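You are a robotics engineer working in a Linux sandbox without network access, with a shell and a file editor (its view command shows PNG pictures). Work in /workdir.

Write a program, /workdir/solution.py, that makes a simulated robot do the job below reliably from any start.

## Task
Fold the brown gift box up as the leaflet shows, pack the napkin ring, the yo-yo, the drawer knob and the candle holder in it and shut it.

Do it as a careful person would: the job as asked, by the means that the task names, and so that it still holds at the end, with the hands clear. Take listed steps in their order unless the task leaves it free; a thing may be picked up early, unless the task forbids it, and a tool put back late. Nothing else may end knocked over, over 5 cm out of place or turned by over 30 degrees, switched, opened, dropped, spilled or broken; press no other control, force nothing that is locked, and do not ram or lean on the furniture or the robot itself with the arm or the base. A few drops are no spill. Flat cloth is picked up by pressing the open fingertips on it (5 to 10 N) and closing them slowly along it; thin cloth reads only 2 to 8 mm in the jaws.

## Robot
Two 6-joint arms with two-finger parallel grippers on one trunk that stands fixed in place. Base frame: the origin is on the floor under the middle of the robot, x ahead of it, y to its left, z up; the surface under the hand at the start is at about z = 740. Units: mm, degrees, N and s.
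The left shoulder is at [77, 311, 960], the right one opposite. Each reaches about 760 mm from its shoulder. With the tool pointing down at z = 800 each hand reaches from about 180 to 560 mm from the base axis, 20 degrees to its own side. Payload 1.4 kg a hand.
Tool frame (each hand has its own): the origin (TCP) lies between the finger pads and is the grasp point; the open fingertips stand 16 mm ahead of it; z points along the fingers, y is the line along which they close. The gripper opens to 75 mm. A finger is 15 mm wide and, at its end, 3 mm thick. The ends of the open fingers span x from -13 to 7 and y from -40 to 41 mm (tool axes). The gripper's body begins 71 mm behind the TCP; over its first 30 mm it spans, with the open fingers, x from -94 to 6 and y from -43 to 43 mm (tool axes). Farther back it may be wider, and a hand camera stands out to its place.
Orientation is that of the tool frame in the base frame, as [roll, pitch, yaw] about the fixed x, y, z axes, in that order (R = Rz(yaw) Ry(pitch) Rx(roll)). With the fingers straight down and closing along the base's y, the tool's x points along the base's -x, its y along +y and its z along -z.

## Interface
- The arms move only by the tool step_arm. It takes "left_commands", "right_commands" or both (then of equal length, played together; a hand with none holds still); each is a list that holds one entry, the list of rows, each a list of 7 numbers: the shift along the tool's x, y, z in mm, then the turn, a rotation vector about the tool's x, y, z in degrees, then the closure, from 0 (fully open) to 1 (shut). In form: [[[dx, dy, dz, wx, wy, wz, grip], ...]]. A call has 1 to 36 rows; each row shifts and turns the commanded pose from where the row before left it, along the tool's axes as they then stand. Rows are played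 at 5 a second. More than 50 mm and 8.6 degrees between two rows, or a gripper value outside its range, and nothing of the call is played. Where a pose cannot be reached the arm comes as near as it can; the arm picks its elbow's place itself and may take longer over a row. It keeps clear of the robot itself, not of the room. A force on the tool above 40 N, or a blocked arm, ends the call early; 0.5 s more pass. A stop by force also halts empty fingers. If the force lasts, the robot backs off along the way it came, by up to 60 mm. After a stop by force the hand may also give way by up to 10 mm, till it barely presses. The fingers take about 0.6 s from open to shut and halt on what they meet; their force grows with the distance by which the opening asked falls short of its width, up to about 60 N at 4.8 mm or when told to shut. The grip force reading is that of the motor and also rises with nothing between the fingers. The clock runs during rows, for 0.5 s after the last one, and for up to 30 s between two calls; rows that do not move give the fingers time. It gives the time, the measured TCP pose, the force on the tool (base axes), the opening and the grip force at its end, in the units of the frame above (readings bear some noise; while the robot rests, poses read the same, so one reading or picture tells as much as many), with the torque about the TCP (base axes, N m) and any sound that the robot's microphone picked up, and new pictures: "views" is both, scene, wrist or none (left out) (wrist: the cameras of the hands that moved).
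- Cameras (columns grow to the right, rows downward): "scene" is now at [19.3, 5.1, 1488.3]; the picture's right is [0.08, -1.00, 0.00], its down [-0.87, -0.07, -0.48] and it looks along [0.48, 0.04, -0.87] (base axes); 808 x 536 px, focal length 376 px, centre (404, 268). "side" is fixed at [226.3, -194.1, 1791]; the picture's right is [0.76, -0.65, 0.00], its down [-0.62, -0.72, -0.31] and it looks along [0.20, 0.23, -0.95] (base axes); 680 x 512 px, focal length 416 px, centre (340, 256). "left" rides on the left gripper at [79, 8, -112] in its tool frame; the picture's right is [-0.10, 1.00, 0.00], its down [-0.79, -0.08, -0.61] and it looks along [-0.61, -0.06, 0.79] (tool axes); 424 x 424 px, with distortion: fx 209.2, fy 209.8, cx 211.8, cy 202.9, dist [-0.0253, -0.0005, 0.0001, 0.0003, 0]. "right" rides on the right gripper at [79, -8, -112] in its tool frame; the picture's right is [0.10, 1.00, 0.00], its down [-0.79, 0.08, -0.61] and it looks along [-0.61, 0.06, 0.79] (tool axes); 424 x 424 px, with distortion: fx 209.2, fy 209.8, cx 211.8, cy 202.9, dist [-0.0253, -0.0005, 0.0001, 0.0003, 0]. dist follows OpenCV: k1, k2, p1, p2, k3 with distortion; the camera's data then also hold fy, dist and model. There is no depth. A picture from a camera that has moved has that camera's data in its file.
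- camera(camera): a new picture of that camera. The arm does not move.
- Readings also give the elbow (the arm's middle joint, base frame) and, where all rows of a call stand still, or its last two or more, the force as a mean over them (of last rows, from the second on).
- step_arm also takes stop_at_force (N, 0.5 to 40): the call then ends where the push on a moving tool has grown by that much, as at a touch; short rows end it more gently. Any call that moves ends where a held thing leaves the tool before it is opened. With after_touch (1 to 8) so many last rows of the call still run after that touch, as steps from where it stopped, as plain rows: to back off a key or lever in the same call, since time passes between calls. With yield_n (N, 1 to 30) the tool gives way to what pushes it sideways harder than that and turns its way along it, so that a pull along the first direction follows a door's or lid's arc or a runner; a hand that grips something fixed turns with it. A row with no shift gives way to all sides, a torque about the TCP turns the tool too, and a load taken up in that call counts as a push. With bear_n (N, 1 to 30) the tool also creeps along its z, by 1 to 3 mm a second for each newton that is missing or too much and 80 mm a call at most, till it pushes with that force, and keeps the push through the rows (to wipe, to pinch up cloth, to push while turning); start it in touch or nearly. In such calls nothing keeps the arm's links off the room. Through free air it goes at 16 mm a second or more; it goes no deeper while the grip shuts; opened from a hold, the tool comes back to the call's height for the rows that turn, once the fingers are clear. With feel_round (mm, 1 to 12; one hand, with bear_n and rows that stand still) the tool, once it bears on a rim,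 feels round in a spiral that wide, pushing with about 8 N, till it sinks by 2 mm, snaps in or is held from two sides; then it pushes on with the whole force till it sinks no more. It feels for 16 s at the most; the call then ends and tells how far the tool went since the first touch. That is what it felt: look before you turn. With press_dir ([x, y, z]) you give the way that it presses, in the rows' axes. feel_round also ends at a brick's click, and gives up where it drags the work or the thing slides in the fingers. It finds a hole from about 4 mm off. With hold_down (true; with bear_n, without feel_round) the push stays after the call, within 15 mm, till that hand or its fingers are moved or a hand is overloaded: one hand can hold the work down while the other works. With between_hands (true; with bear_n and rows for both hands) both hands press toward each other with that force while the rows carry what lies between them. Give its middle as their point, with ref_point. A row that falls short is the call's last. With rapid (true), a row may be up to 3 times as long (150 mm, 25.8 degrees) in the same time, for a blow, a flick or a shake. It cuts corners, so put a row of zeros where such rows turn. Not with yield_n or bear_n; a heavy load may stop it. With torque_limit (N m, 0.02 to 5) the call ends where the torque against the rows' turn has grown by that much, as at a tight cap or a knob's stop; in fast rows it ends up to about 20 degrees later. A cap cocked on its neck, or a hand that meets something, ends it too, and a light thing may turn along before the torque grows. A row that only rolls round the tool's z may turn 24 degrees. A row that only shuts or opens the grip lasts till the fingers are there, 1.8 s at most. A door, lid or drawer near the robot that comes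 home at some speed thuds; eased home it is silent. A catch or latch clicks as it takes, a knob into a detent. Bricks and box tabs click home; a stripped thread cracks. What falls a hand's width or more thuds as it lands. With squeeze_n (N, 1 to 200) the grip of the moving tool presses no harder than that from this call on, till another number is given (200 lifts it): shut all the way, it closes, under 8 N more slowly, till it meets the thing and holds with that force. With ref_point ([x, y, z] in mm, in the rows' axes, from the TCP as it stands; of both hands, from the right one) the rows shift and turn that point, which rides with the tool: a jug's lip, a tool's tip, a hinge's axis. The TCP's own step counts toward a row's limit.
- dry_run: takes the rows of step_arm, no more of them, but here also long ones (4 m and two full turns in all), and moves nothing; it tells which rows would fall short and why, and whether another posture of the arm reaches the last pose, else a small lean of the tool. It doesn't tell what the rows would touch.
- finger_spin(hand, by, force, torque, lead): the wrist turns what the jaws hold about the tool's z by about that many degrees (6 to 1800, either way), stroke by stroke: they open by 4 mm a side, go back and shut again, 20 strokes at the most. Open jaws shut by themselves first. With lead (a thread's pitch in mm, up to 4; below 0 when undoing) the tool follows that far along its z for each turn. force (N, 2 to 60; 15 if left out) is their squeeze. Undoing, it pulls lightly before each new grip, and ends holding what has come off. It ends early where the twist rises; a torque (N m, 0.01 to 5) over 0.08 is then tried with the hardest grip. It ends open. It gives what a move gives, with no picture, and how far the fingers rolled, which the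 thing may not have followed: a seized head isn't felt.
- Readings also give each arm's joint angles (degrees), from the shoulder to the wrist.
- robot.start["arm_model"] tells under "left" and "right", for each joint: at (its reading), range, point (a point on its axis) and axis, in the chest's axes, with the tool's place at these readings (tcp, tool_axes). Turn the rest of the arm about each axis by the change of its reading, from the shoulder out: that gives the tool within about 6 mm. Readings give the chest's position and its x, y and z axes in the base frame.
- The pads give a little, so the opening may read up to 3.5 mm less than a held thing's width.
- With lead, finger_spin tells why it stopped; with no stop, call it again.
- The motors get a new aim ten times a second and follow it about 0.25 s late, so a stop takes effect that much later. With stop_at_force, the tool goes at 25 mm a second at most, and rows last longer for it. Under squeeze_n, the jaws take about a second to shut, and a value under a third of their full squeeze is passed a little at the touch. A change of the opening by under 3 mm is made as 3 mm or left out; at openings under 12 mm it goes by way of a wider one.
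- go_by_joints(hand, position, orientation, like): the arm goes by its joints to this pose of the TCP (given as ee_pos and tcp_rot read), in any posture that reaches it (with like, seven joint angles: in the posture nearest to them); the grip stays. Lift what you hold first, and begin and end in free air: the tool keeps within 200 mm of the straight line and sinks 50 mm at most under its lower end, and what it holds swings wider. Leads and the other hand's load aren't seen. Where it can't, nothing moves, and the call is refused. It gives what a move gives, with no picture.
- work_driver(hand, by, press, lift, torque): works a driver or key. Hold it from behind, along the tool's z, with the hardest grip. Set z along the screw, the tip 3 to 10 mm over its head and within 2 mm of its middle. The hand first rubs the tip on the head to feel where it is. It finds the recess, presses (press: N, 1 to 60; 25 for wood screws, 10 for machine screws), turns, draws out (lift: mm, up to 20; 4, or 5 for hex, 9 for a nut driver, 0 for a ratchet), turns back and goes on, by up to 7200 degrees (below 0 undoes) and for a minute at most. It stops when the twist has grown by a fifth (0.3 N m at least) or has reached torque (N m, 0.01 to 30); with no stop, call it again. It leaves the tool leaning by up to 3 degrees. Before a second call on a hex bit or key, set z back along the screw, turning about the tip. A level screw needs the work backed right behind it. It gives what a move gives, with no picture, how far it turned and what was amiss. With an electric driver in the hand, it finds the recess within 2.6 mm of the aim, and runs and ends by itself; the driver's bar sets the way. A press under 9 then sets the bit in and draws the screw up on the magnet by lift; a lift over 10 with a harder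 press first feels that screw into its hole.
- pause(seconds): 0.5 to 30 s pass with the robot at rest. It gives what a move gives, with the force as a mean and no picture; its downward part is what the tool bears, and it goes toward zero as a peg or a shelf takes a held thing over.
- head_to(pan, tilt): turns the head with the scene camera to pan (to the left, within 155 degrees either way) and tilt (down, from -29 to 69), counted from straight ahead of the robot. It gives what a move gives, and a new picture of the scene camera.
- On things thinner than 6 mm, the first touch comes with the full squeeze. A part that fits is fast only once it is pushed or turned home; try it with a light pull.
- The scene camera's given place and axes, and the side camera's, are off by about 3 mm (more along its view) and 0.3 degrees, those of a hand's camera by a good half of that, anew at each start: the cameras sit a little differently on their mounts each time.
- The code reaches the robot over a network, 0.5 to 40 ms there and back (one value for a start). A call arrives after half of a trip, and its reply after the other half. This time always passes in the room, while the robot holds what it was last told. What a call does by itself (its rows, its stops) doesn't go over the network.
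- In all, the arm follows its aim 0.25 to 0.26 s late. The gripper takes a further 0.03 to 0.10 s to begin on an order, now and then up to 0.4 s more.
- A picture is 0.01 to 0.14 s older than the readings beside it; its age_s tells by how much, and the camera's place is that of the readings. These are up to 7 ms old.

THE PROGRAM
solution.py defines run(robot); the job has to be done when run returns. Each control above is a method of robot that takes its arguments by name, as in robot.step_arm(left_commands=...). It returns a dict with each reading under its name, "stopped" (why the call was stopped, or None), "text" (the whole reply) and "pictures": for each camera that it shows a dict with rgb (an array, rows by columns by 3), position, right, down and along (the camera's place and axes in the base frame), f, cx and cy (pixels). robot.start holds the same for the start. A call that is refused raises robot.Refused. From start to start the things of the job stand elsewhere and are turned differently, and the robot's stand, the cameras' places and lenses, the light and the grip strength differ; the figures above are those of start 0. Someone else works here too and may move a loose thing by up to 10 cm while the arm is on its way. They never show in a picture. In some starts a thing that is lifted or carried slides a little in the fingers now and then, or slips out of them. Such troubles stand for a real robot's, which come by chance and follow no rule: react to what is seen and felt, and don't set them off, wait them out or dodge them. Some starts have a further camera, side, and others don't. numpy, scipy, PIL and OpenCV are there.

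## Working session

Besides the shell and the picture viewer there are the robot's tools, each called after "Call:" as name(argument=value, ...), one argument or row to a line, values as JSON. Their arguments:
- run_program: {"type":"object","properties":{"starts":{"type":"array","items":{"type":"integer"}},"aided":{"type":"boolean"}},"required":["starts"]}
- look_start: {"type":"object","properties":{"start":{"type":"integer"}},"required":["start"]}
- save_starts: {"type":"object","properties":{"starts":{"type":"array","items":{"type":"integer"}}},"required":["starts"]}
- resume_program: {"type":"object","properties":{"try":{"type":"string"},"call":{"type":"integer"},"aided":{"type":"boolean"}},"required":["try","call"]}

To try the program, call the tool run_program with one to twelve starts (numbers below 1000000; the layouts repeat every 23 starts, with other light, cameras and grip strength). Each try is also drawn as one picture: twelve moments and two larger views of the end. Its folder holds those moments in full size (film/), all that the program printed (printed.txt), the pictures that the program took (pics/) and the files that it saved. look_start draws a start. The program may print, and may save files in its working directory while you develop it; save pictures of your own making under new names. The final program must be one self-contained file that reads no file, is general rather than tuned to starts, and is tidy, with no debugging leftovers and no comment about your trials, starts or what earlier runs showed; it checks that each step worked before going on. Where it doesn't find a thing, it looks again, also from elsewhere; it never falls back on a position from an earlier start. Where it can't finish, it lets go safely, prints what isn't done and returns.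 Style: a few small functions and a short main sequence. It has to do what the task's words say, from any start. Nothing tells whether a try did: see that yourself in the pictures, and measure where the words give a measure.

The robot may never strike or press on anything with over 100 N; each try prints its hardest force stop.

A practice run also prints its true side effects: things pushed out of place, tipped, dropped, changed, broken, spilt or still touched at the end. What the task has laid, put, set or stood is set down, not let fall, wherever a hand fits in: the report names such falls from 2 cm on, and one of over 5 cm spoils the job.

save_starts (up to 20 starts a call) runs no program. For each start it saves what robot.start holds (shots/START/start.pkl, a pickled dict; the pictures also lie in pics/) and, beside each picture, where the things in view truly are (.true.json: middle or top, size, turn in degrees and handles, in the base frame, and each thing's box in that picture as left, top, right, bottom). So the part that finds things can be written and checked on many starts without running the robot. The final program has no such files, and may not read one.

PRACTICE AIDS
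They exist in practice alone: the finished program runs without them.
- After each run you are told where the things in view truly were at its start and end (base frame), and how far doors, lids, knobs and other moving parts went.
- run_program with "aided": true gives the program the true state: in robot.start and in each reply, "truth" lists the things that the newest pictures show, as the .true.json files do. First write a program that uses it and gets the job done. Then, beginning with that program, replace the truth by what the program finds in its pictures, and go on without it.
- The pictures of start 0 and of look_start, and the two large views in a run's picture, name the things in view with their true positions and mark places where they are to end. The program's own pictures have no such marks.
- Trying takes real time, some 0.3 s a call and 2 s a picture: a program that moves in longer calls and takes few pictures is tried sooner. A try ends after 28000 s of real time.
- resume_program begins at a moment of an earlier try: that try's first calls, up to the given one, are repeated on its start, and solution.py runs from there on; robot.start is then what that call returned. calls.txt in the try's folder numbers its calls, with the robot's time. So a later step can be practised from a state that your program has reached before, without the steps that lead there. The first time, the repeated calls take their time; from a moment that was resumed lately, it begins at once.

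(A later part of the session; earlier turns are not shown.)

```bash
cd /workdir && ./sm.py
```

```text
110_start18 #0 (-0.6 4.2 -0.0)(-0.6 4.2 -0.0) | c28 park knob w34 | c50 park yo-yo w50 | c71 park candle w50 | c92 slide | c131 cr_side L #30 LS=10 | c147 cr_side R #31 RS=13/13 | c163 side L crank 20+5:3 25+6:3 27+7:4 30+7:5 32+7:6 40+7:6 64+1:4 81+1:3 92+1:3 99-0:3 107-1:3 115+0:3 122-1:4 129-1:4 137-1:4 140-1:5 142-1:5 143-1:6 144-1:7 144-1:8 #32 LS=80 | c197 side R #33 RS=78/79 | c229 ears L #34 LS=68 LBE=85 LFE=89 | c249 ears R #35 RS=64/65 RBE=89/91 RFE=86/86 | c269 cr_end 1 #36 BW=21/19 | c281 carry | c292 cr_end -1 #38 FW=21/22 | c304 roll_front click #39 FW=90/89 | c347 carry | c358 wing L #41 LW=90 | c395 wing R #42 RW=100/98 | c430 carry | c442 lid_flap #44 F=55/56 | c471 pack ring tilt 10 w43 | c495 pack ring w42 TEXT ['hover', 'hover'] ['stopped in row 4 (left hand): the held thing left the tool; the commanded pose is now the measured one'] 952 l hover<hover [14 -20 55] e [3 -3 0] F [-0 0 1] w19.0 STOP TROUBLE an arm was stopped in [19 -27] | c523 repack ring [19 -27] w42 in [6 -13] | c542 pack yo-yo w50 in [46 17] | c563 pack knob TROUBLE a thing is no longer where it was | c570 pack knob w34 in [-48 -17] | c591 pack candle w33 in [-24 28] | c611 shut #60 BW=87/87 LID=96/91 F=57/88 

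110_start20 #0 (0.7 -2.6 -0.3) | c24 park candle TROUBLE a thing is no longer where it was | c31 park candle w50 | c53 park knob w34 | c75 slide | c94 slide | c133 cr_side L #29 LS=15 | c149 cr_side R #30 RS=19/12 | c165 side L #31 LS=82 | c199 side R #32 RS=81/80 | c230 ears L #33 LS=72 LBE=88 LFE=90 | c250 ears R #34 RS=69/67 RBE=87/89 RFE=89/86 | c270 cr_end 1 #35 BW=20/19 | c282 carry | c293 cr_end -1 #37 FW=20/22 | c305 roll_front click #38 FW=88/89 | c348 carry | c359 wing L #40 LW=91 | c394 wing R #41 RW=100/99 | c429 carry | c441 lid_flap #43 F=62/59 | c470 pack ring w42 in [11 -15] | c490 pack yo-yo w50 in [48 28] | c511 pack knob w34 in [-44 -16] | c532 pack candle w33 in [-17 28] | c553 shut #52 BW=89/87 LID=93/91 F=64/88 

110_start21 #0 (-3.1 0.7 -0.3) | c24 park ring TROUBLE a thing is no longer where it was | c31 park ring TROUBLE a thing is no longer where it was | c38 park ring TROUBLE a thing is no longer where it was | c45 park ring TROUBLE a thing is no longer where it was | c52 park ring TROUBLE a thing is no longer where it was | c59 park ring TROUBLE a thing is no longer where it was | c66 park ring TROUBLE a thing is no longer where it was | c73 park ring TROUBLE a thing is no longer where it was | c80 park ring TROUBLE a thing is no longer where it was | c87 park ring TROUBLE a thing is no longer where it was | c94 park ring TROUBLE a thing is no longer where it was | c101 park ring TROUBLE a thing is no longer where it was FAILED the box could not be brought where the hands can work it ['script', 'lay_out'] 

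110_start22 #0 (2.7 2.6 -0.0) | c24 park candle w33 | c46 park ring w42 | c67 park yo-yo w50 | c89 park knob w34 | c111 slide | c150 cr_side L #30 LS=13 | c166 cr_side R #31 RS=9/11 | c182 side L #32 LS=82 | c214 side R #33 RS=79/80 | c246 ears L #34 LS=69 LBE=89 LFE=90/88 | c266 ears R #35 RS=70/69 RBE=90/90 RFE=85/84 | c286 cr_end 1 #36 BW=19/19 | c298 carry | c309 cr_end -1 #38 FW=22/23 | c321 roll_front TEXT ['steer', 'steer'] ['stopped in row 4 (left hand): the held thing left the tool; the commanded pose is now the measured one'] click #39 FW=89/89 | c367 carry | c378 wing L #41 LW=92 | c413 wing R #42 RW=100/98 | c449 carry | c461 lid_flap #44 F=58/55 | c490 pack ring w42 in [12 -17] | c511 pack yo-yo w50 in [43 24] | c532 pack knob w34 in [-45 -13] | c553 pack candle w33 in [-17 31] | c574 shut #53 BW=89/87 LID=95/89 F=60/90 
```

```bash
cd /workdir; ls; wc -l src/*.py
```

```text
__pycache__
ck.sh
dev
fin.sh
lg.sh
mk.sh
pics
rl.sh
runs
shots
sm.py
solution.py
sq.sh
src
src_aided
start0
stats.py
v
vr.sh
  363 src/a_core.py
  333 src/b_eye.py
  497 src/c_task.py
   20 src/d_run.py
   45 src/y_job.py
  114 src/z_dev.py
 1372 total
```

```bash
cd /workdir; cat src/a_core.py
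```

```text
"""Fold a mailer box from its flat blank, pack four things in it and shut it.

Millimetres, degrees and newtons throughout. The box's own frame has its origin under the
middle of the floor, y toward the lid and z up.
"""
import re
from collections import namedtuple
from contextlib import suppress
from functools import lru_cache, partial

import cv2
import numpy as np
from scipy.ndimage import median_filter
from scipy.optimize import least_squares, linear_sum_assignment
from scipy.spatial.transform import Rotation


class Failed(Exception):
    """A step did not work and could not be put right."""


# ---------------------------------------------------------------- geometry

TABLE = 740.0
X, Y, Z = np.eye(3)
SIDE = {"left": 1, "right": -1}
OTHER = {"left": "right", "right": "left"}


def cs(angle):
    return np.array([np.cos(np.radians(angle)), np.sin(np.radians(angle))])


def azimuth(v):
    return np.degrees(np.arctan2(v[1], v[0]))


def wrap(angle):
    return (angle + 180) % 360 - 180


def rot(axis, angle):
    (x, y, z), (c, s) = axis, cs(angle)
    return c * np.eye(3) + s * np.array([[0, -z, y], [z, 0, -x], [-y, x, 0]]) + (1 - c) * np.outer(axis, axis)


def rotvec(R):
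    return Rotation.from_matrix(R).as_rotvec(degrees=True)


def matrix(v):
    return Rotation.from_rotvec(v, degrees=True).as_matrix()


def tool(heading, toward=0, tilt=0):
    """The tool pointing down with its camera toward one azimuth, then leant toward another."""
    return rot(np.r_[cs(toward + 90), 0], tilt) @ rot(Z, heading) @ np.diag([1.0, -1, -1])


TIP = np.array([0, 0, 16.0])

# The point `tip` of the tool is at `at`, the jaws are `gap` apart and the tool exerts `push`.
Way = namedtuple("Way", "at R gap push tip", defaults=(0, np.zeros(3), TIP))


def backed(way, distance):
    return way._replace(at=way.at - distance * way.R[:, 2])


class Frame:
    """A frame on the table; a mirrored one turns the right hand's moves into the left hand's."""

    def __init__(self, x, y, yaw, mirror=1):
        self.origin, self.yaw, self.mirror = np.array([x, y, TABLE]), yaw, mirror
        self.R = rot(Z, yaw) * (1, mirror, 1)

    def at(self, x, y, z=0):
        return self.origin + self.R @ (x, y, z)

    def local(self, point):
        return (point - self.origin) @ self.R

    def sub(self, x, y, yaw=0, mirror=1):
        return Frame(*self.at(x, y)[:2], self.yaw + self.mirror * yaw, self.mirror * mirror)

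    def side(self, hand):
        """This frame, with its x toward the given hand."""
        return self if hand == "right" else self.sub(0, 0, 180, -1)

    def way(self, at, R, gap=0, push=(0, 0, 0), tip=TIP):
        flip = (1, self.mirror, 1)
        return Way(self.at(*at), self.R @ R * flip, gap, self.R @ push, np.multiply(tip, flip))


# ---------------------------------------------------------------- the arms

JOINT_RANGE = np.array([[-148, -88, 14, -88, 2, -118], [173, 118, 175, 88, 178, 118]])
STIFFNESS = np.array([80, 80, 80, 17, 15, 15.0])  # N m / rad
FRICTION = np.array([0.3, 1.2, 0.95, 0.55, 0.7, 0.58])  # how far a joint trails its aim
BACKLASH = np.array([0.25, 0.1, 0, 0.25, 0.2, 0.35])
FLEX = 0.12  # share of a joint's yielding that its reading does not show
HULL = np.array([(88, 0, -120, 30), (-84, 48, -61, 32), (-84, -48, -61, 32), (-19, 28, -47, 55), (-19, -28, -47, 55),
                 (-45, 0, -160, 50), (0, 0, 0, 42)])  # balls round the gripper
BODY = (147, 850)  # the robot's base lies behind this x and below this z


def forward(hand, q):
    s = SIDE[hand]
    R = rot(Z, -s * q[0])
    p = np.array([60, 300 * s, 960]) + R @ (20, 0, 0)
    for bend, link in ((q[1], (0, 0, 264)), (q[2] - 90, (245, 0, 60)), (q[3], (74, 0, 0))):
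        R = R @ rot(Y, bend)
        p = p + R @ link
    R = R @ rot(Z, s * (q[4] - 90)) @ rot(X, -s * q[5])
    return p + R @ (166.3, 0, -44), R @ rot(Y, 90)


def inverse(hand, p, R):
    s = SIDE[hand]
    wrist = p - R @ (44, 0, 166.3) - (60, 300 * s, 960)
    L = rot(Z, -azimuth(wrist)) @ R
    swing, pitch = np.degrees(np.arcsin(L[1, 2])), azimuth((L[0, 2], -L[2, 2]))
    M = (rot(Y, pitch) @ rot(Z, swing)).T @ L
    reach = np.array([np.hypot(*wrist[:2]) - 20, wrist[2]]) - 74 * cs(-pitch)
    a, b, c = 264, np.hypot(245, 60), np.hypot(*reach)
    shoulder, elbow = np.degrees(np.arccos(np.clip(
        [(a * a + c * c - b * b) / (2 * a * c), (a * a + b * b - c * c) / (2 * a * b)], -1, 1)))
    q2, q3 = 90 - azimuth(reach) - shoulder, 180 + azimuth((245, 60)) - elbow
    return np.array([-s * azimuth(wrist), q2, q3, pitch + 90 - q2 - q3, 90 + s * swing,
                     -s * azimuth((-M[2, 0], M[1, 0]))])


def sag(q):
    """How far the joints bend under the arm's weight beyond what they read."""
    upper, fore, wrist = cs(q[1])[1], cs(q[1] + q[2] - 103.8)[0], cs(q[1] + q[2] + q[3] - 90)[0]
    return np.array([0, 0.5 * upper + 0.35 * fore + 0.1 * wrist, 0.3 * fore + 0.09 * wrist, 0.7 * wrist, 0, 0])


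def yielding(hand, q, way):
    """How far each joint's aim must lead for the tool to exert way.push."""
    if not way.push.any():
        return np.zeros(6)
    points = np.array([p + R @ way.tip for p, R in (forward(hand, q + d) for d in np.eye(7, 6) * 0.01)])
    return np.degrees((points[:6] - points[6]) @ way.push / 1000 / np.radians(0.01) / STIFFNESS)


class Arm:
    """Turns true poses of one tool into rows that allow for the joints' offsets, friction and softness."""

    def __init__(self, hand, reading):
        self.hand, self.offset, self.shift, self.views = hand, np.zeros(6), np.zeros(3), []
        self.sense = np.zeros(6)
        self.read(reading)
        self.restart(self.width)

    def read(self, reading):
        R = Rotation.from_euler("xyz", reading[self.hand + "_tcp_rot"], degrees=True).as_matrix()
        self.q = inverse(self.hand, np.array(reading[self.hand + "_ee_pos"]), R)
        self.width = reading[self.hand + "_gripper_width"]

    def restart(self, gap):
        """Go on from where the arm is read, which is now its aim."""
        self.aim, self.lead = self.q, np.zeros(6)
        self.settle()
        self.way = Way(self.point(), self.pose()[1], gap)

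    def bent(self):
        """The true joint angles, but for their offsets."""
        return self.q + sag(self.q) - BACKLASH * self.sense - FLEX * self.lead

    def pose(self):
        p, R = forward(self.hand, self.bent() + self.offset)
        return p + self.shift, R

    def point(self, tip=TIP):
        p, R = self.pose()
        return p + R @ tip

    def error(self):
        return self.point(self.way.tip) - self.way.at

    def joints(self, way):
        q = inverse(self.hand, way.at - way.R @ way.tip - self.shift, way.R) - self.offset
        return q - sag(q)

    def strain(self, ways):
        """How far, in degrees and halves of a millimetre, the worst of the ways intrudes on the margins of the arm's limits."""
        worst = 0
        for way in ways:
            q = self.joints(way)
            for q in (q, q + yielding(self.hand, q, way)):
                p, R = forward(self.hand, q)
                body = np.hypot(*np.maximum((p + HULL[:, :3] @ R.T)[:, ::2] - BODY, 0).T) - HULL[:, 3]
                room = np.r_[q - JOINT_RANGE[0] - (0, 0, 8, 0, 0, 0), JOINT_RANGE[1] - q, body / 2]
                worst = max(worst, np.linalg.norm(np.maximum(10 - room, 0)))
        return worst

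    def choose(self, plan, options):
        """The first option whose ways plan(option) are well within reach, else the one that comes nearest."""
        return min(options, key=lambda option: self.strain(plan(option)))

    def settle(self):
        """Let the next move begin from where the freely hanging arm has come to rest."""
        self.goal = self.q - BACKLASH * self.sense

    def rows(self, way):
        q = self.joints(way)
        self.sense = np.clip(self.sense + (q - self.goal) / 0.15, -1, 1)
        self.goal, self.way, self.lead = q, way, yielding(self.hand, q, way)
        p0, R0 = forward(self.hand, self.aim)
        q = q + (1 + FLEX) * self.lead + (FRICTION + BACKLASH) * self.sense
        self.aim = np.clip(q, JOINT_RANGE[0] + 1, JOINT_RANGE[1] - 1)
        p1, R1 = forward(self.hand, self.aim)
        shift, turn = p1 - p0, rotvec(R0.T @ R1)
        n = int(max(np.linalg.norm(shift) / 49, np.linalg.norm(turn) / 8.4)) + 1
        grip = float(np.clip(1 - way.gap / 75, 0, 1))
        return [[*map(float, shift @ R0 @ matrix(turn * k / n) / n), *map(float, turn / n), grip] for k in range(n)]

    def steps(self, ways, speed):
        """The ways cut into steps of one row each."""
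        last, out = self.way, []
        for way in ways:
            start, turn = last.at + last.R @ (way.tip - last.tip), rotvec(last.R.T @ way.R)
            n = int(max(np.linalg.norm(way.at - start) / speed, np.linalg.norm(turn) / min(speed / 2.5, 7),
                        np.linalg.norm(way.push - last.push) / 3)) + 1
            out += [Way(start + (way.at - start) * u, last.R @ matrix(turn * u), way.gap,
                        last.push + (way.push - last.push) * u, way.tip) for u in np.arange(1, n + 1) / n]
            last = way
        return out


class Hands:
    """Moves the two arms along ways."""

    def __init__(self, robot):
        self.robot, self.arm = robot, {hand: Arm(hand, robot.start) for hand in SIDE}
        self.heard, self.lost = "", set()

    def read(self, reply):
        self.heard += reply["text"]
        for arm in self.arm.values():
            arm.read(reply)

    def play(self, ways, speed=35, wait=2, **limits):
        """Take one hand or both along their ways, at so many millimetres a row."""
        steps = {hand: self.arm[hand].steps(ways[hand], speed) for hand in ways}
        rows = {hand: [row for step in steps[hand] for row in self.arm[hand].rows(step)] for hand in ways}
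        count = max(map(len, rows.values())) + wait
        for each in rows.values():
            each += [[0] * 6 + each[-1][6:]] * (count - len(each))
        for k in range(0, count, 36):
            reply = self.robot.step_arm(**{hand + "_commands": [rows[hand][k:k + 36]] for hand in rows}, **limits)
            self.read(reply)
            if reply["stopped"] or "out of reach" in reply["text"]:
                goals = {hand: self.arm[hand].way for hand in (SIDE if reply["stopped"] else ways)}
                for hand, goal in goals.items():
                    self.arm[hand].restart(goal.gap)
                    self.lost.add(hand)
                emptied = re.search(r"row (\d+) \((\w+) hand\): the held thing left", reply["text"])
                if not emptied or goals[emptied[2]].gap == 0:
                    raise Failed("an arm was stopped")
                done = k + int(emptied[1]) - 1  # the open jaws only brushed the card
                return self.play({hand: steps.get(hand, [])[done:] + [goals[hand]] for hand in goals}, speed, wait, **limits)

    def move(self, hand, ways, speed=35, wait=2, **limits):
        self.play({hand: ways}, speed, wait, **limits)

    def hover(self, hand, way, speed=35):
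        """Go to a way in free air, exactly."""
        arm = self.arm[hand]
        self.move(hand, [way], speed)
        if np.linalg.norm(arm.error()) > 2:
            arm.settle()
            self.move(hand, [way])

    def touch(self, hand, way, force):
        """Come down on a surface and press on it; this tells the tool's true height."""
        arm, pressing = self.arm[hand], way._replace(push=-force * Z)
        self.move(hand, [way._replace(at=way.at - 2 * Z), pressing._replace(at=way.at - 2 * Z)], 8)
        error = way.at[2] - arm.point(way.tip)[2]
        if abs(error) > 12:
            raise Failed(f"the {hand} hand did not come down where it should")
        arm.shift[2] += error
        arm.way, arm.goal = pressing, arm.joints(way)

    def crank(self, hand, path, start, end):
        """Follow path(angle, force) round a hinge, just ahead of the finger and as hard as it takes to keep up."""
        arm, aims, force, inward = self.arm[hand], [start], 3, np.zeros(3)
        points = {angle: path(angle, 0).at for angle in range(start, end + 1)}
        while len(aims) < 45 and aims.count(end) < 3:
            tip = arm.point()
            reached = min(points, key=lambda angle: np.linalg.norm(points[angle] - tip))
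            force = np.clip(force + 0.11 * (aims[-1] - reached), 1, 12)
            inward = 0.7 * inward + 0.25 * (points[reached] - tip)
            aims.append(np.clip(reached + 9, aims[-1], end))
            way = path(aims[-1], force)
            self.move(hand, [way._replace(push=way.push + inward)], 3, wait=1)
        return force

    def steer(self, ways, most=8):
        """Follow the ways against a load, adding to their push whatever it takes to stay on them."""
        extra = {hand: np.zeros(3) for hand in ways}
        for step in zip(*ways.values()):
            for _ in range(4):
                self.play({hand: [way._replace(push=way.push + extra[hand])] for hand, way in zip(ways, step)}, 5, 1)
                for hand in ways:
                    extra[hand] -= 0.18 * self.arm[hand].error()
                    extra[hand] *= most / max(np.linalg.norm(extra[hand]), most)
                if all(np.linalg.norm(self.arm[hand].error()) < 3 for hand in ways):
                    break

    def bear(self, hand, way, force):
        """Set a fingertip down on a narrow place and press on it."""
        self.travel(hand, way._replace(at=way.at + 20 * Z), 100)
        self.steer({hand: [way._replace(at=way.at + 6 * Z), way._replace(push=-6 * Z)]})
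        self.move(hand, [way._replace(push=-force * Z)])

    def rise(self, hand, height=75):
        """Stop pushing and go straight up to a height above the table."""
        arm = self.arm[hand]
        free = arm.way._replace(push=np.zeros(3))
        if free.at[2] < TABLE + height - 1 or arm.way.push.any():
            self.move(hand, [free, free._replace(at=np.r_[free.at[:2], max(TABLE + height, free.at[2])])], 15)

    def travel(self, hand, way, height=75):
        """Go up, over to above the way, and down to it."""
        self.rise(hand, height)
        if way.at[2] < TABLE + height:
            self.move(hand, [way._replace(at=np.r_[way.at[:2], TABLE + height])], wait=0)
        self.hover(hand, way, 20)

    def let_go(self, hand, gap=30):
        """Stop pushing, open the jaws and draw them back along the fingers."""
        way = self.arm[hand].way._replace(push=np.zeros(3))
        self.move(hand, [way] * 5 + [way._replace(gap=gap)] * 4 + [backed(way._replace(gap=gap), 50)], 15, squeeze_n=200)

    def withdraw(self, hand, height=75):
        """Leave the work to the other hand and the cameras."""
        arm = self.arm[hand]
        away = Way(np.array([310, 420 * SIDE[hand], TABLE + 180]), tool(180), arm.way.gap)
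        if np.linalg.norm(arm.way.at - away.at) > 1:
            self.rise(hand, height)
            self.move(hand, [away])
        if hand in self.lost:
            p, R = forward(hand, arm.aim)
            self.read(self.robot.go_by_joints(hand=hand, position=p.tolist(),
                                              orientation=Rotation.from_matrix(R).as_euler("xyz", degrees=True).tolist()))
            self.lost.remove(hand)

    def clear(self):
        """Take both hands away, the one that holds the card last."""
        for hand in sorted(SIDE, key=lambda hand: self.arm[hand].way.push.any()):
            self.withdraw(hand)

    def recover(self):
        """After a mishap: let go of whatever is held, back off and take the hands away."""
        for _ in range(3):
            with suppress(Failed):
                for hand, arm in self.arm.items():
                    if arm.point()[2] < TABLE + 100:
                        self.let_go(hand, 70 if arm.way.gap else np.clip(arm.width + 12, 15, 75))
                return self.clear()
        raise Failed("the hands cannot get clear")
```

```bash
cd /workdir; cat src/b_eye.py
```

```text
# ---------------------------------------------------------------- the cameras

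HALF_OUTLINE = [(70.5, 256.7), (82, 220), (87, 220), (87, 212.7), (124, 198.7), (124, 153.5), (121, 146.7),
                (113, 131.7), (100, 117.7), (95, 113.7), (95, 111.7), (125, 111.7), (135, 93), (135, 58.2),
                (136.5, 58.2), (136.5, -58.2), (135, -58.2), (135, -96.5), (125.5, -116.3), (95, -116.3),
                (95, -106.5), (88.3, -106.5), (88.3, -113.5), (85.7, -155.3), (67, -155.3), (66, -158.6),
                (35, -158.6), (34, -155.3)]
OUTLINE = np.array(HALF_OUTLINE + [(-x, y) for x, y in HALF_OUTLINE[::-1]])
GAZES = [(-15, 58), (10, 58), (-3, 64)]
MOUNT = {hand: (np.array([79.2, 7.7 * s, -112.1]), rot(Z, 90 + 5.58 * s) @ rot(X, -37.78)) for hand, s in SIDE.items()}


def band(near, far, near_width, far_width):
    return [(near_width, near), (far_width, far), (-far_width, far), (-near_width, near)][::1 if far > near else -1]


# Each panel's parent and its corners, anticlockwise from one end of its hinge to the other.
PANELS = {"floor": (None, band(-61.5, 61.5, 91.5, 91.5)),
          "front wall": ("floor", band(-61.5, -106.5, 93, 93)),
          "wall top": ("front wall", band(-106.5, -113.5, 88.3, 88.3)),
          "inner wall": ("wall top", band(-113.5, -156, 88.3, 85.7)),
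          "back wall": ("floor", band(61.5, 106.5, 93, 93)),
          "lid": ("back wall", band(106.5, 220, 87, 87)),
          "flap": ("lid", band(220, 256.7, 82, 70.5))}
PANELS.update({f"{hand} {name}": (parent.format(hand), [(-s * x, y) for x, y in corners[::-s]])
               for hand, s in SIDE.items() for name, parent, corners in (
    ("side", "floor", [(91.5, -58.2), (136.5, -58.2), (136.5, 58.2), (91.5, 58.2)]),
    ("back ear", "{} side", [(135, 58.2), (135, 93), (125, 111.7), (95, 111.7), (95, 58.2)]),
    ("front ear", "{} side", [(95, -58.2), (95, -116.3), (125.5, -116.3), (135, -96.5), (135, -58.2)]),
    ("wing", "lid", [(87, 111), (100, 117.7), (113, 131.7), (124, 153.5), (124, 198.7), (87, 212.7)]))})


@lru_cache(4096)
def slab(name, *angles):
    """The corners of both faces of a panel, its own hinge and those of its parents being at these angles."""
    points = np.array([(x, y, z) for x, y in PANELS[name][1] for z in (0, 3.0)])
    for angle in angles:
        name, corners = PANELS[name]
        a, b = np.array([(*corners[0], 1.5), (*corners[-1], 1.5)])
        points = a + (points - a) @ rot((a - b) / np.linalg.norm(a - b), -angle)
    return points


def chain(name, folds):
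    return (folds[name], *chain(PANELS[name][0], folds)) if PANELS[name][0] else ()


def ramp(value, low, high):
    return np.clip((value - low) / (high - low), 0, 1)


def border(polygon, step=4):
    """Points along the longer edges of a clockwise polygon, and the outward normals there."""
    points, normals = [], []
    for a, b in zip(polygon, np.roll(polygon, -1, 0)):
        length = np.linalg.norm(b - a)
        if length >= 9:
            t = (b - a) / length
            for d in np.linspace(2.5, length - 2.5, max(2, int(length / step))):
                points.append([*(a + d * t), 0])
                normals.append([-t[1], t[0], 0])
    return np.array(points), np.array(normals)


class Picture:
    def __init__(self, data):
        self.data, self.position = data, np.array(data["position"], float)
        self.axes = Rotation.from_matrix(np.c_[data["right"], data["down"], data["along"]]).as_matrix()
        rgb = cv2.GaussianBlur(data["rgb"].astype("f4"), (0, 0), 0.7) + 4
        self.tan = np.log(rgb[..., 1] / rgb[..., 2]) + 0.25 * np.log(rgb[..., 1])
        self.colour = np.log(rgb) @ np.array([[1, 0, 0], [-1, 1, 1], [0, -1, 0]], "f4")  # red, yellow, light
        self.dark = cv2.dilate((rgb.max(2) < 70).astype("u1"), np.ones((5, 5)))

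    def mount(self, hand, q, shift):
        """Place the camera on a hand whose true joint angles are q."""
        p, R = forward(hand, q)
        self.position, self.axes = p + np.r_[shift[:2], 0] + R @ MOUNT[hand][0], R @ MOUNT[hand][1]
        return self

    def project(self, points):
        c, d = self.data, (points - self.position) @ self.axes
        xy = d[..., :2] / np.maximum(d[..., 2:], 1)
        r2 = np.minimum((xy * xy).sum(-1, keepdims=True), 4)
        k1, k2 = c.get("dist", (0, 0))[:2]
        return xy * (1 + r2 * (k1 + r2 * k2)) * (c["f"], c.get("fy", c["f"])) + (c["cx"], c["cy"])

    def outline(self, box, reach):
        """Points of the flat blank's rim, the pixels where the rim is seen near them, and its normals there."""
        points, normals = border(OUTLINE)
        points, normals = points @ box.R.T + box.origin, normals @ box.R.T
        points[:, 2] += 3 * (((self.position - points) * normals).sum(1) < 0)
        uv = self.project(points)
        n = (self.project(points + np.cross(normals, Z)) - uv)[:, ::-1] * (-1, 1)
        n *= (np.sign(((self.project(points + normals) - uv) * n).sum(1)) / np.linalg.norm(n, axis=1))[:, None]
        offsets = np.arange(-reach - 1, reach + 1.01, 0.25)
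        grid = (uv[:, None] + offsets[:, None] * n[:, None] - 0.5).astype("f4")
        profile = cv2.remap(self.tan, grid, None, cv2.INTER_LINEAR)
        fall = profile[:, :-8] - profile[:, 8:]
        fall[cv2.remap(self.dark, grid, None, cv2.INTER_NEAREST, borderValue=1)[:, 4:-4] > 0] = 0
        seen = fall.max(1) > 0.08
        return points[seen], (uv + offsets[4:-4][fall.argmax(1), None] * n)[seen], n[seen]

    def misfit(self, points, pixels, normals):
        return ((self.project(points) - pixels) * normals).sum(1)


def refine(arm, picture, box):
    """Refine the arm's joint offsets, and its shift against the head's view, by its hand's picture of the flat blank."""
    def mounted(picture, q, errors):
        return picture.mount(arm.hand, q + errors[:6], errors[6:])

    q, tries, spread = arm.bent(), [], np.r_[np.full(6, 2), 5, 3]
    for guess in [(0,) * 4] if arm.views else [(0,) * 4, (0, 1, -2, 3), (0, -1, 2, -2)]:
        errors = np.r_[arm.offset, arm.shift[:2]] + np.pad(guess, (0, 4))
        for reach in (30, 20, 12, 8, 5, 3, 3):
            rim = mounted(picture, q, errors).outline(box, reach)
            fit = least_squares(lambda e: np.r_[mounted(picture, q, e).misfit(*rim), e / spread / 1.5], errors,
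                                loss="cauchy", f_scale=max(0.5, reach / 5), max_nfev=10)
            errors = fit.x
        tries.append(((abs(fit.fun) < 0.7).sum(), errors, rim))
    matched, errors, rim = max(tries, key=lambda each: each[0])
    if matched > 60:
        arm.views.append((picture, q, rim))
        errors = least_squares(lambda e: np.concatenate([mounted(p, q, e).misfit(*rim) / 10 for p, q, rim in arm.views]
                                                        + [e / spread]), errors, loss="soft_l1", f_scale=2).x
        arm.offset, arm.shift[:2] = errors[:6], errors[6:]
        arm.way = Way(arm.point(), arm.pose()[1], arm.way.gap)


class TopView:
    """A picture redrawn as a map of a level plane, one pixel a millimetre, in colours relative to the table's."""

    def __init__(self, picture, low, high, height):
        self.low, self.eye, self.height = np.array(low, float), picture.position, TABLE + height
        x, y = np.meshgrid(np.arange(low[0], high[0]), np.arange(low[1], high[1]))
        pixels = picture.project(np.dstack([x, y, np.full(x.shape, self.height)])).astype("f4") - 0.5
        colour = cv2.remap(picture.colour, pixels, None, cv2.INTER_LINEAR)
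        sample = colour[::5, ::5][colour[::5, ::5, 2] > 3.9]
        counts, edges = np.histogram(sample[:, 0] + sample[:, 1], 40, (0.14, 0.54))
        usual = edges[np.convolve(counts, np.hanning(9), "same").argmax()]
        self.colour = colour - np.median(sample[abs(sample[:, 0] + sample[:, 1] - usual) < 0.06], 0)
        self.warm = self.colour[..., 0] + self.colour[..., 1]
        self.grey = np.maximum(ramp(-self.warm, 0.1, 0.2), colour[..., 2] < 1)

    def pixels(self, points):
        share = (self.eye[2] - self.height) / (self.eye[2] - points[..., 2:])
        return self.eye[:2] + (points - self.eye)[..., :2] * share - self.low

    def draw(self, box, folds):
        """How warm the box would look: 1 on level panels and more on steep ones."""
        canvas = np.zeros(self.warm.shape, "u1")
        for points in sorted((slab(name, *chain(name, folds)) for name in PANELS), key=lambda p: p[:, 2].mean()):
            hull = cv2.convexHull((16 * self.pixels(box.origin + points @ box.R.T)).astype("i4"))
            cv2.fillConvexPoly(canvas, hull, 100 + 25 * ramp(np.hypot(*(points[1] - points[0])[:2]), 1.2, 2.7), cv2.LINE_AA, 4)
        return canvas


class BoxView(TopView):
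    """Finds the box by the card's colour."""

    def __init__(self, picture):
        super().__init__(picture, (80, -560), (880, 480), 3)
        card = ramp(self.warm / np.clip(np.median(self.warm[self.warm > 0.14]), 0.16, 0.35), 0.3, 0.7).astype("f4")
        core = cv2.erode(card, np.ones((7, 7))) * (self.warm < 0.45) + 1e-4
        level = cv2.blur(self.warm * core, (71, 71)) / cv2.blur(core, (71, 71))
        self.card = card * (1 + 0.25 * ramp(self.warm - level, 0.005, 0.045))
        self.weight = (1 - 0.6 * self.grey).astype("f4")

    def agreement(self, box, folds):
        """The share of the box's outline that has card just inside it and none just outside."""
        shape = (self.draw(box, folds) > 50).astype("u1")
        inside, outside = (cv2.distanceTransform(s, cv2.DIST_L2, 3) for s in (shape, 1 - shape))
        inside, outside = self.card[(abs(inside - 5) < 1) & (self.grey < 0.5)], self.card[abs(outside - 5) < 1]
        return min(np.r_[inside > 0.5, 0].mean(), np.r_[outside < 0.6, 0].mean())

    def search(self, folds):
        """The pose anywhere on the table at which the box covers the most card."""
        card, found = ((np.minimum(self.card, 1) - 0.5) * self.weight ** 2).astype("f4"), []
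        small = np.pad(cv2.resize(card, None, fx=0.25, fy=0.25, interpolation=cv2.INTER_AREA), 20)
        near = np.array([400, -50])
        for yaw in range(0, 360, 5):
            shape = (self.draw(Frame(*near, yaw), folds)[2::4, 2::4] > 50).astype("u1")
            x, y, w, h = cv2.boundingRect(shape)
            _, best, _, corner = cv2.minMaxLoc(cv2.matchTemplate(small, shape[y:y + h, x:x + w].astype("f4"), cv2.TM_CCORR))
            found.append((best, *(near + 4 * (np.array(corner) - (x + 20, y + 20))), yaw))
        return Frame(*max(found)[1:])

    def find(self, box, folds, doubt):
        """The agreement, pose and folds of the box: near where it was last seen, else anywhere."""
        fits = [self.fit(box, folds, doubt)] if box else []
        if not fits or self.agreement(*fits[0]) < 0.93:
            fits.append(self.fit(self.search(folds), folds, doubt))
        return max(((self.agreement(*fit), *fit) for fit in fits), key=lambda each: each[0])

    def fit(self, box, folds, doubt):
        """The pose and the hinges' angles that explain the picture best; doubt tells how far each may be off."""
        x, y = (box.at(0, 50)[:2] - self.low).astype(int)
        part = np.s_[max(y - 260, 0):y + 260, max(x - 260, 0):x + 260]
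        start, spread = np.array([0.0, 0, 0, *(folds[name] for name in doubt)]), np.array([50, 50, 20, *doubt.values()])

        def state(p):
            return box.sub(*p[:3]), {**folds, **dict(zip(doubt, p[3:]))}

        def misfit(p, blur):
            error = (self.draw(*state(p))[part] / np.float32(100) - self.card[part]) * self.weight[part]
            error = cv2.resize(error, None, fx=0.5, fy=0.5, interpolation=cv2.INTER_AREA)
            return np.r_[cv2.GaussianBlur(error, (0, 0), blur / 2).ravel() / 2, (p - start) / spread]

        p = start.copy()
        for blur in (10, 10, 6, 6, 4, 3, 2, 2):
            for k in np.flatnonzero(spread[3:] > 20) + 3 if blur in (6,) else ():
                p[k] = min(range(0, 121, 10), key=lambda a: (misfit(np.r_[p[:k], a, p[k + 1:]], 3) ** 2).sum())
            steps = np.diag(np.r_[0.5, 0.5, 0.2, np.ones(len(doubt))] * blur)
            slopes = np.array([misfit(p + d, blur) - misfit(p - d, blur) for d in steps]) / 2
            p = p - steps @ np.linalg.solve(slopes @ slopes.T, slopes @ misfit(p, blur))
        return state(p)


def disc(outer, inner=-1):
    r = np.hypot(*np.mgrid[-outer:outer + 1, -outer:outer + 1])
    kernel = ((inner < r) & (r <= outer)).astype("f4")
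    return kernel / kernel.sum()


# A thing's height of middle, and its red, yellow, darkest and lightest against the table.
LOOKS = {"napkin ring": (15, 0.3, 0.09, -1.2, -0.45), "yo-yo": (15, 0.08, 0.24, 0.13, 0.44),
         "drawer knob": (19, 0.05, -0.07, -0.88, -0.12), "candle holder": (9, 0.09, 0.25, -0.5, 0.33)}


class ThingView(TopView):
    """Finds the small round things."""

    def __init__(self, picture, low=(140, -620), high=(800, 560)):
        super().__init__(picture, low, high, 14)
        light = self.colour[..., 2]
        usual = median_filter(cv2.blur(light * (self.grey < 0.5), (3, 9))[::8], (19, 1))
        self.light = light - cv2.resize(usual, light.shape[::-1])
        odd = np.maximum(ramp(self.warm, 0.1, 0.2), ramp(abs(self.light), 0.18, 0.32)).astype("f4")
        self.odd = cv2.morphologyEx(odd, cv2.MORPH_CLOSE, (disc(5) > 0).astype("u1"))
        self.foreign = cv2.blur(self.grey, (13, 13)) > 0.8

    def on_table(self, box, folds):
        covered = self.foreign | (cv2.dilate(self.draw(box, folds), np.ones((9, 9))) > 50)
        odd = self.odd * ~covered
        around = 1 - cv2.filter2D(1 - np.maximum(odd, covered), -1, disc(44, 36), borderType=cv2.BORDER_CONSTANT)
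        return self.name(odd, cv2.filter2D(odd, -1, disc(17)) - around)

    def vacancy(self, place):
        """How bare the table is round a place; all bare places are as good as each other."""
        x, y = np.round(self.pixels(place + 14 * Z)).astype(int)
        return -max((self.odd[y - 40:y + 41, x - 40:x + 41] * disc(40)).sum(), 0.03)

    def name(self, odd, score):
        """Where the things are that look most like the blobs with the best scores."""
        places, costs, index = [], [], np.indices(odd.shape, "f4")[::-1]
        while score.max() > 0.45 and len(places) < 10:
            _, best, _, (x, y) = cv2.minMaxLoc(score)
            cv2.circle(score, (x, y), 38, 0, -1)
            part, centre = np.s_[..., max(y - 50, 0):y + 50, max(x - 50, 0):x + 50], np.array([x, y])
            for _ in range(5):
                r = np.hypot(*(index[part] - centre[:, None, None]))
                weight = odd[part] * (r < 34)
                centre = (index[part] * weight).sum((1, 2)) / weight.sum()
            look = np.r_[np.median(self.colour[part[1:]][r < 17], 0)[:2], np.percentile(self.light[part][r < 17], (10, 90))]
            places.append(self.low + centre)
            costs.append([np.linalg.norm((look - known[1:]) / (0.06, 0.07, 0.3, 0.3)) + 5 * (1 - best) for known in LOOKS.values()])
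        found = {}
        for blob, k in zip(*linear_sum_assignment(np.minimum(np.reshape(costs, (-1, 4)), 3.5))):
            if costs[blob][k] < 3.5:
                name, (height, *_) = list(LOOKS.items())[k]
                share = (self.eye[2] - TABLE - height) / (self.eye[2] - self.height)
                found[name] = np.r_[self.eye[:2] + (places[blob] - self.eye[:2]) * share, TABLE]
        return found


class Scene:
    """What the cameras have shown of the box and of the things."""

    def __init__(self, hands):
        self.hands, self.box, self.things, self.view, self.table = hands, None, {}, None, None
        self.folds, self.loose = dict.fromkeys(list(PANELS)[1:], 0), set()

    def picture(self, camera):
        picture = Picture(self.hands.robot.camera(camera=camera)["pictures"][camera])
        if camera in SIDE:
            arm = self.hands.arm[camera]
            picture.mount(camera, arm.bent() + arm.offset, arm.shift)
        return picture

    def look(self, expected=()):
        """Take the hands away and see where everything is; the hinges that were worked should be at these angles."""
        self.hands.clear()
        self.folds.update(expected)
        self.loose.update(expected)
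        doubt = {name: 100 if name in expected else 4 for name in PANELS if name in self.loose}
        for pan, tilt in GAZES:
            picture = self.picture("scene")
            agreement, box, folds = BoxView(picture).find(self.box, self.folds, doubt)
            if agreement > 0.75:
                self.box, self.folds, self.view, self.table = box, folds, picture, ThingView(picture)
                self.things = self.table.on_table(box, folds)
                return
            self.hands.robot.head_to(pan=pan, tilt=tilt)
        raise Failed("the box is not to be seen")

    def find(self, name):
        """Where a thing lies on the table; the hands' cameras look where the head's cannot."""
        for x, y in ((255, 200), (255, 450), (430, 420)):
            for hand in SIDE:
                if name not in self.things:
                    self.hands.move(hand, [Way(np.array([x, y * SIDE[hand], TABLE + 180]), tool(180), 75)])
                    for camera in (hand, "scene"):
                        self.things = {**ThingView(self.picture(camera)).on_table(self.box, self.folds), **self.things}
                    self.hands.withdraw(hand)
        if name not in self.things:
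            raise Failed(f"the {name} is not to be seen")
        return self.things[name]

    def edges_inside(self):
        """How sharply the colour changes over the box's floor, one pixel a millimetre."""
        x, y = np.meshgrid(np.arange(-90, 91), np.arange(-60, 61))
        pixels = self.view.project(self.box.origin + np.dstack([x, y, np.full(x.shape, 20)]) @ self.box.R.T)
        inside = cv2.remap(self.view.colour, pixels.astype("f4") - 0.5, None, cv2.INTER_LINEAR)
        return np.linalg.norm(np.dstack(np.gradient(inside, axis=(0, 1))), axis=2)

    def newcomer(self, before):
        """Where in the box a thing lies that was not among the edges seen before, if there is one."""
        new = ramp(self.edges_inside() - cv2.dilate(before, np.ones((5, 5))), 0, 0.06) ** 2
        score = cv2.filter2D(new, -1, disc(27) + disc(27, 22) / 3, borderType=cv2.BORDER_CONSTANT)
        if score.max() > 0.2:
            return np.argwhere(score > 0.9 * score.max()).mean(0)[::-1] - (90, 60)
```

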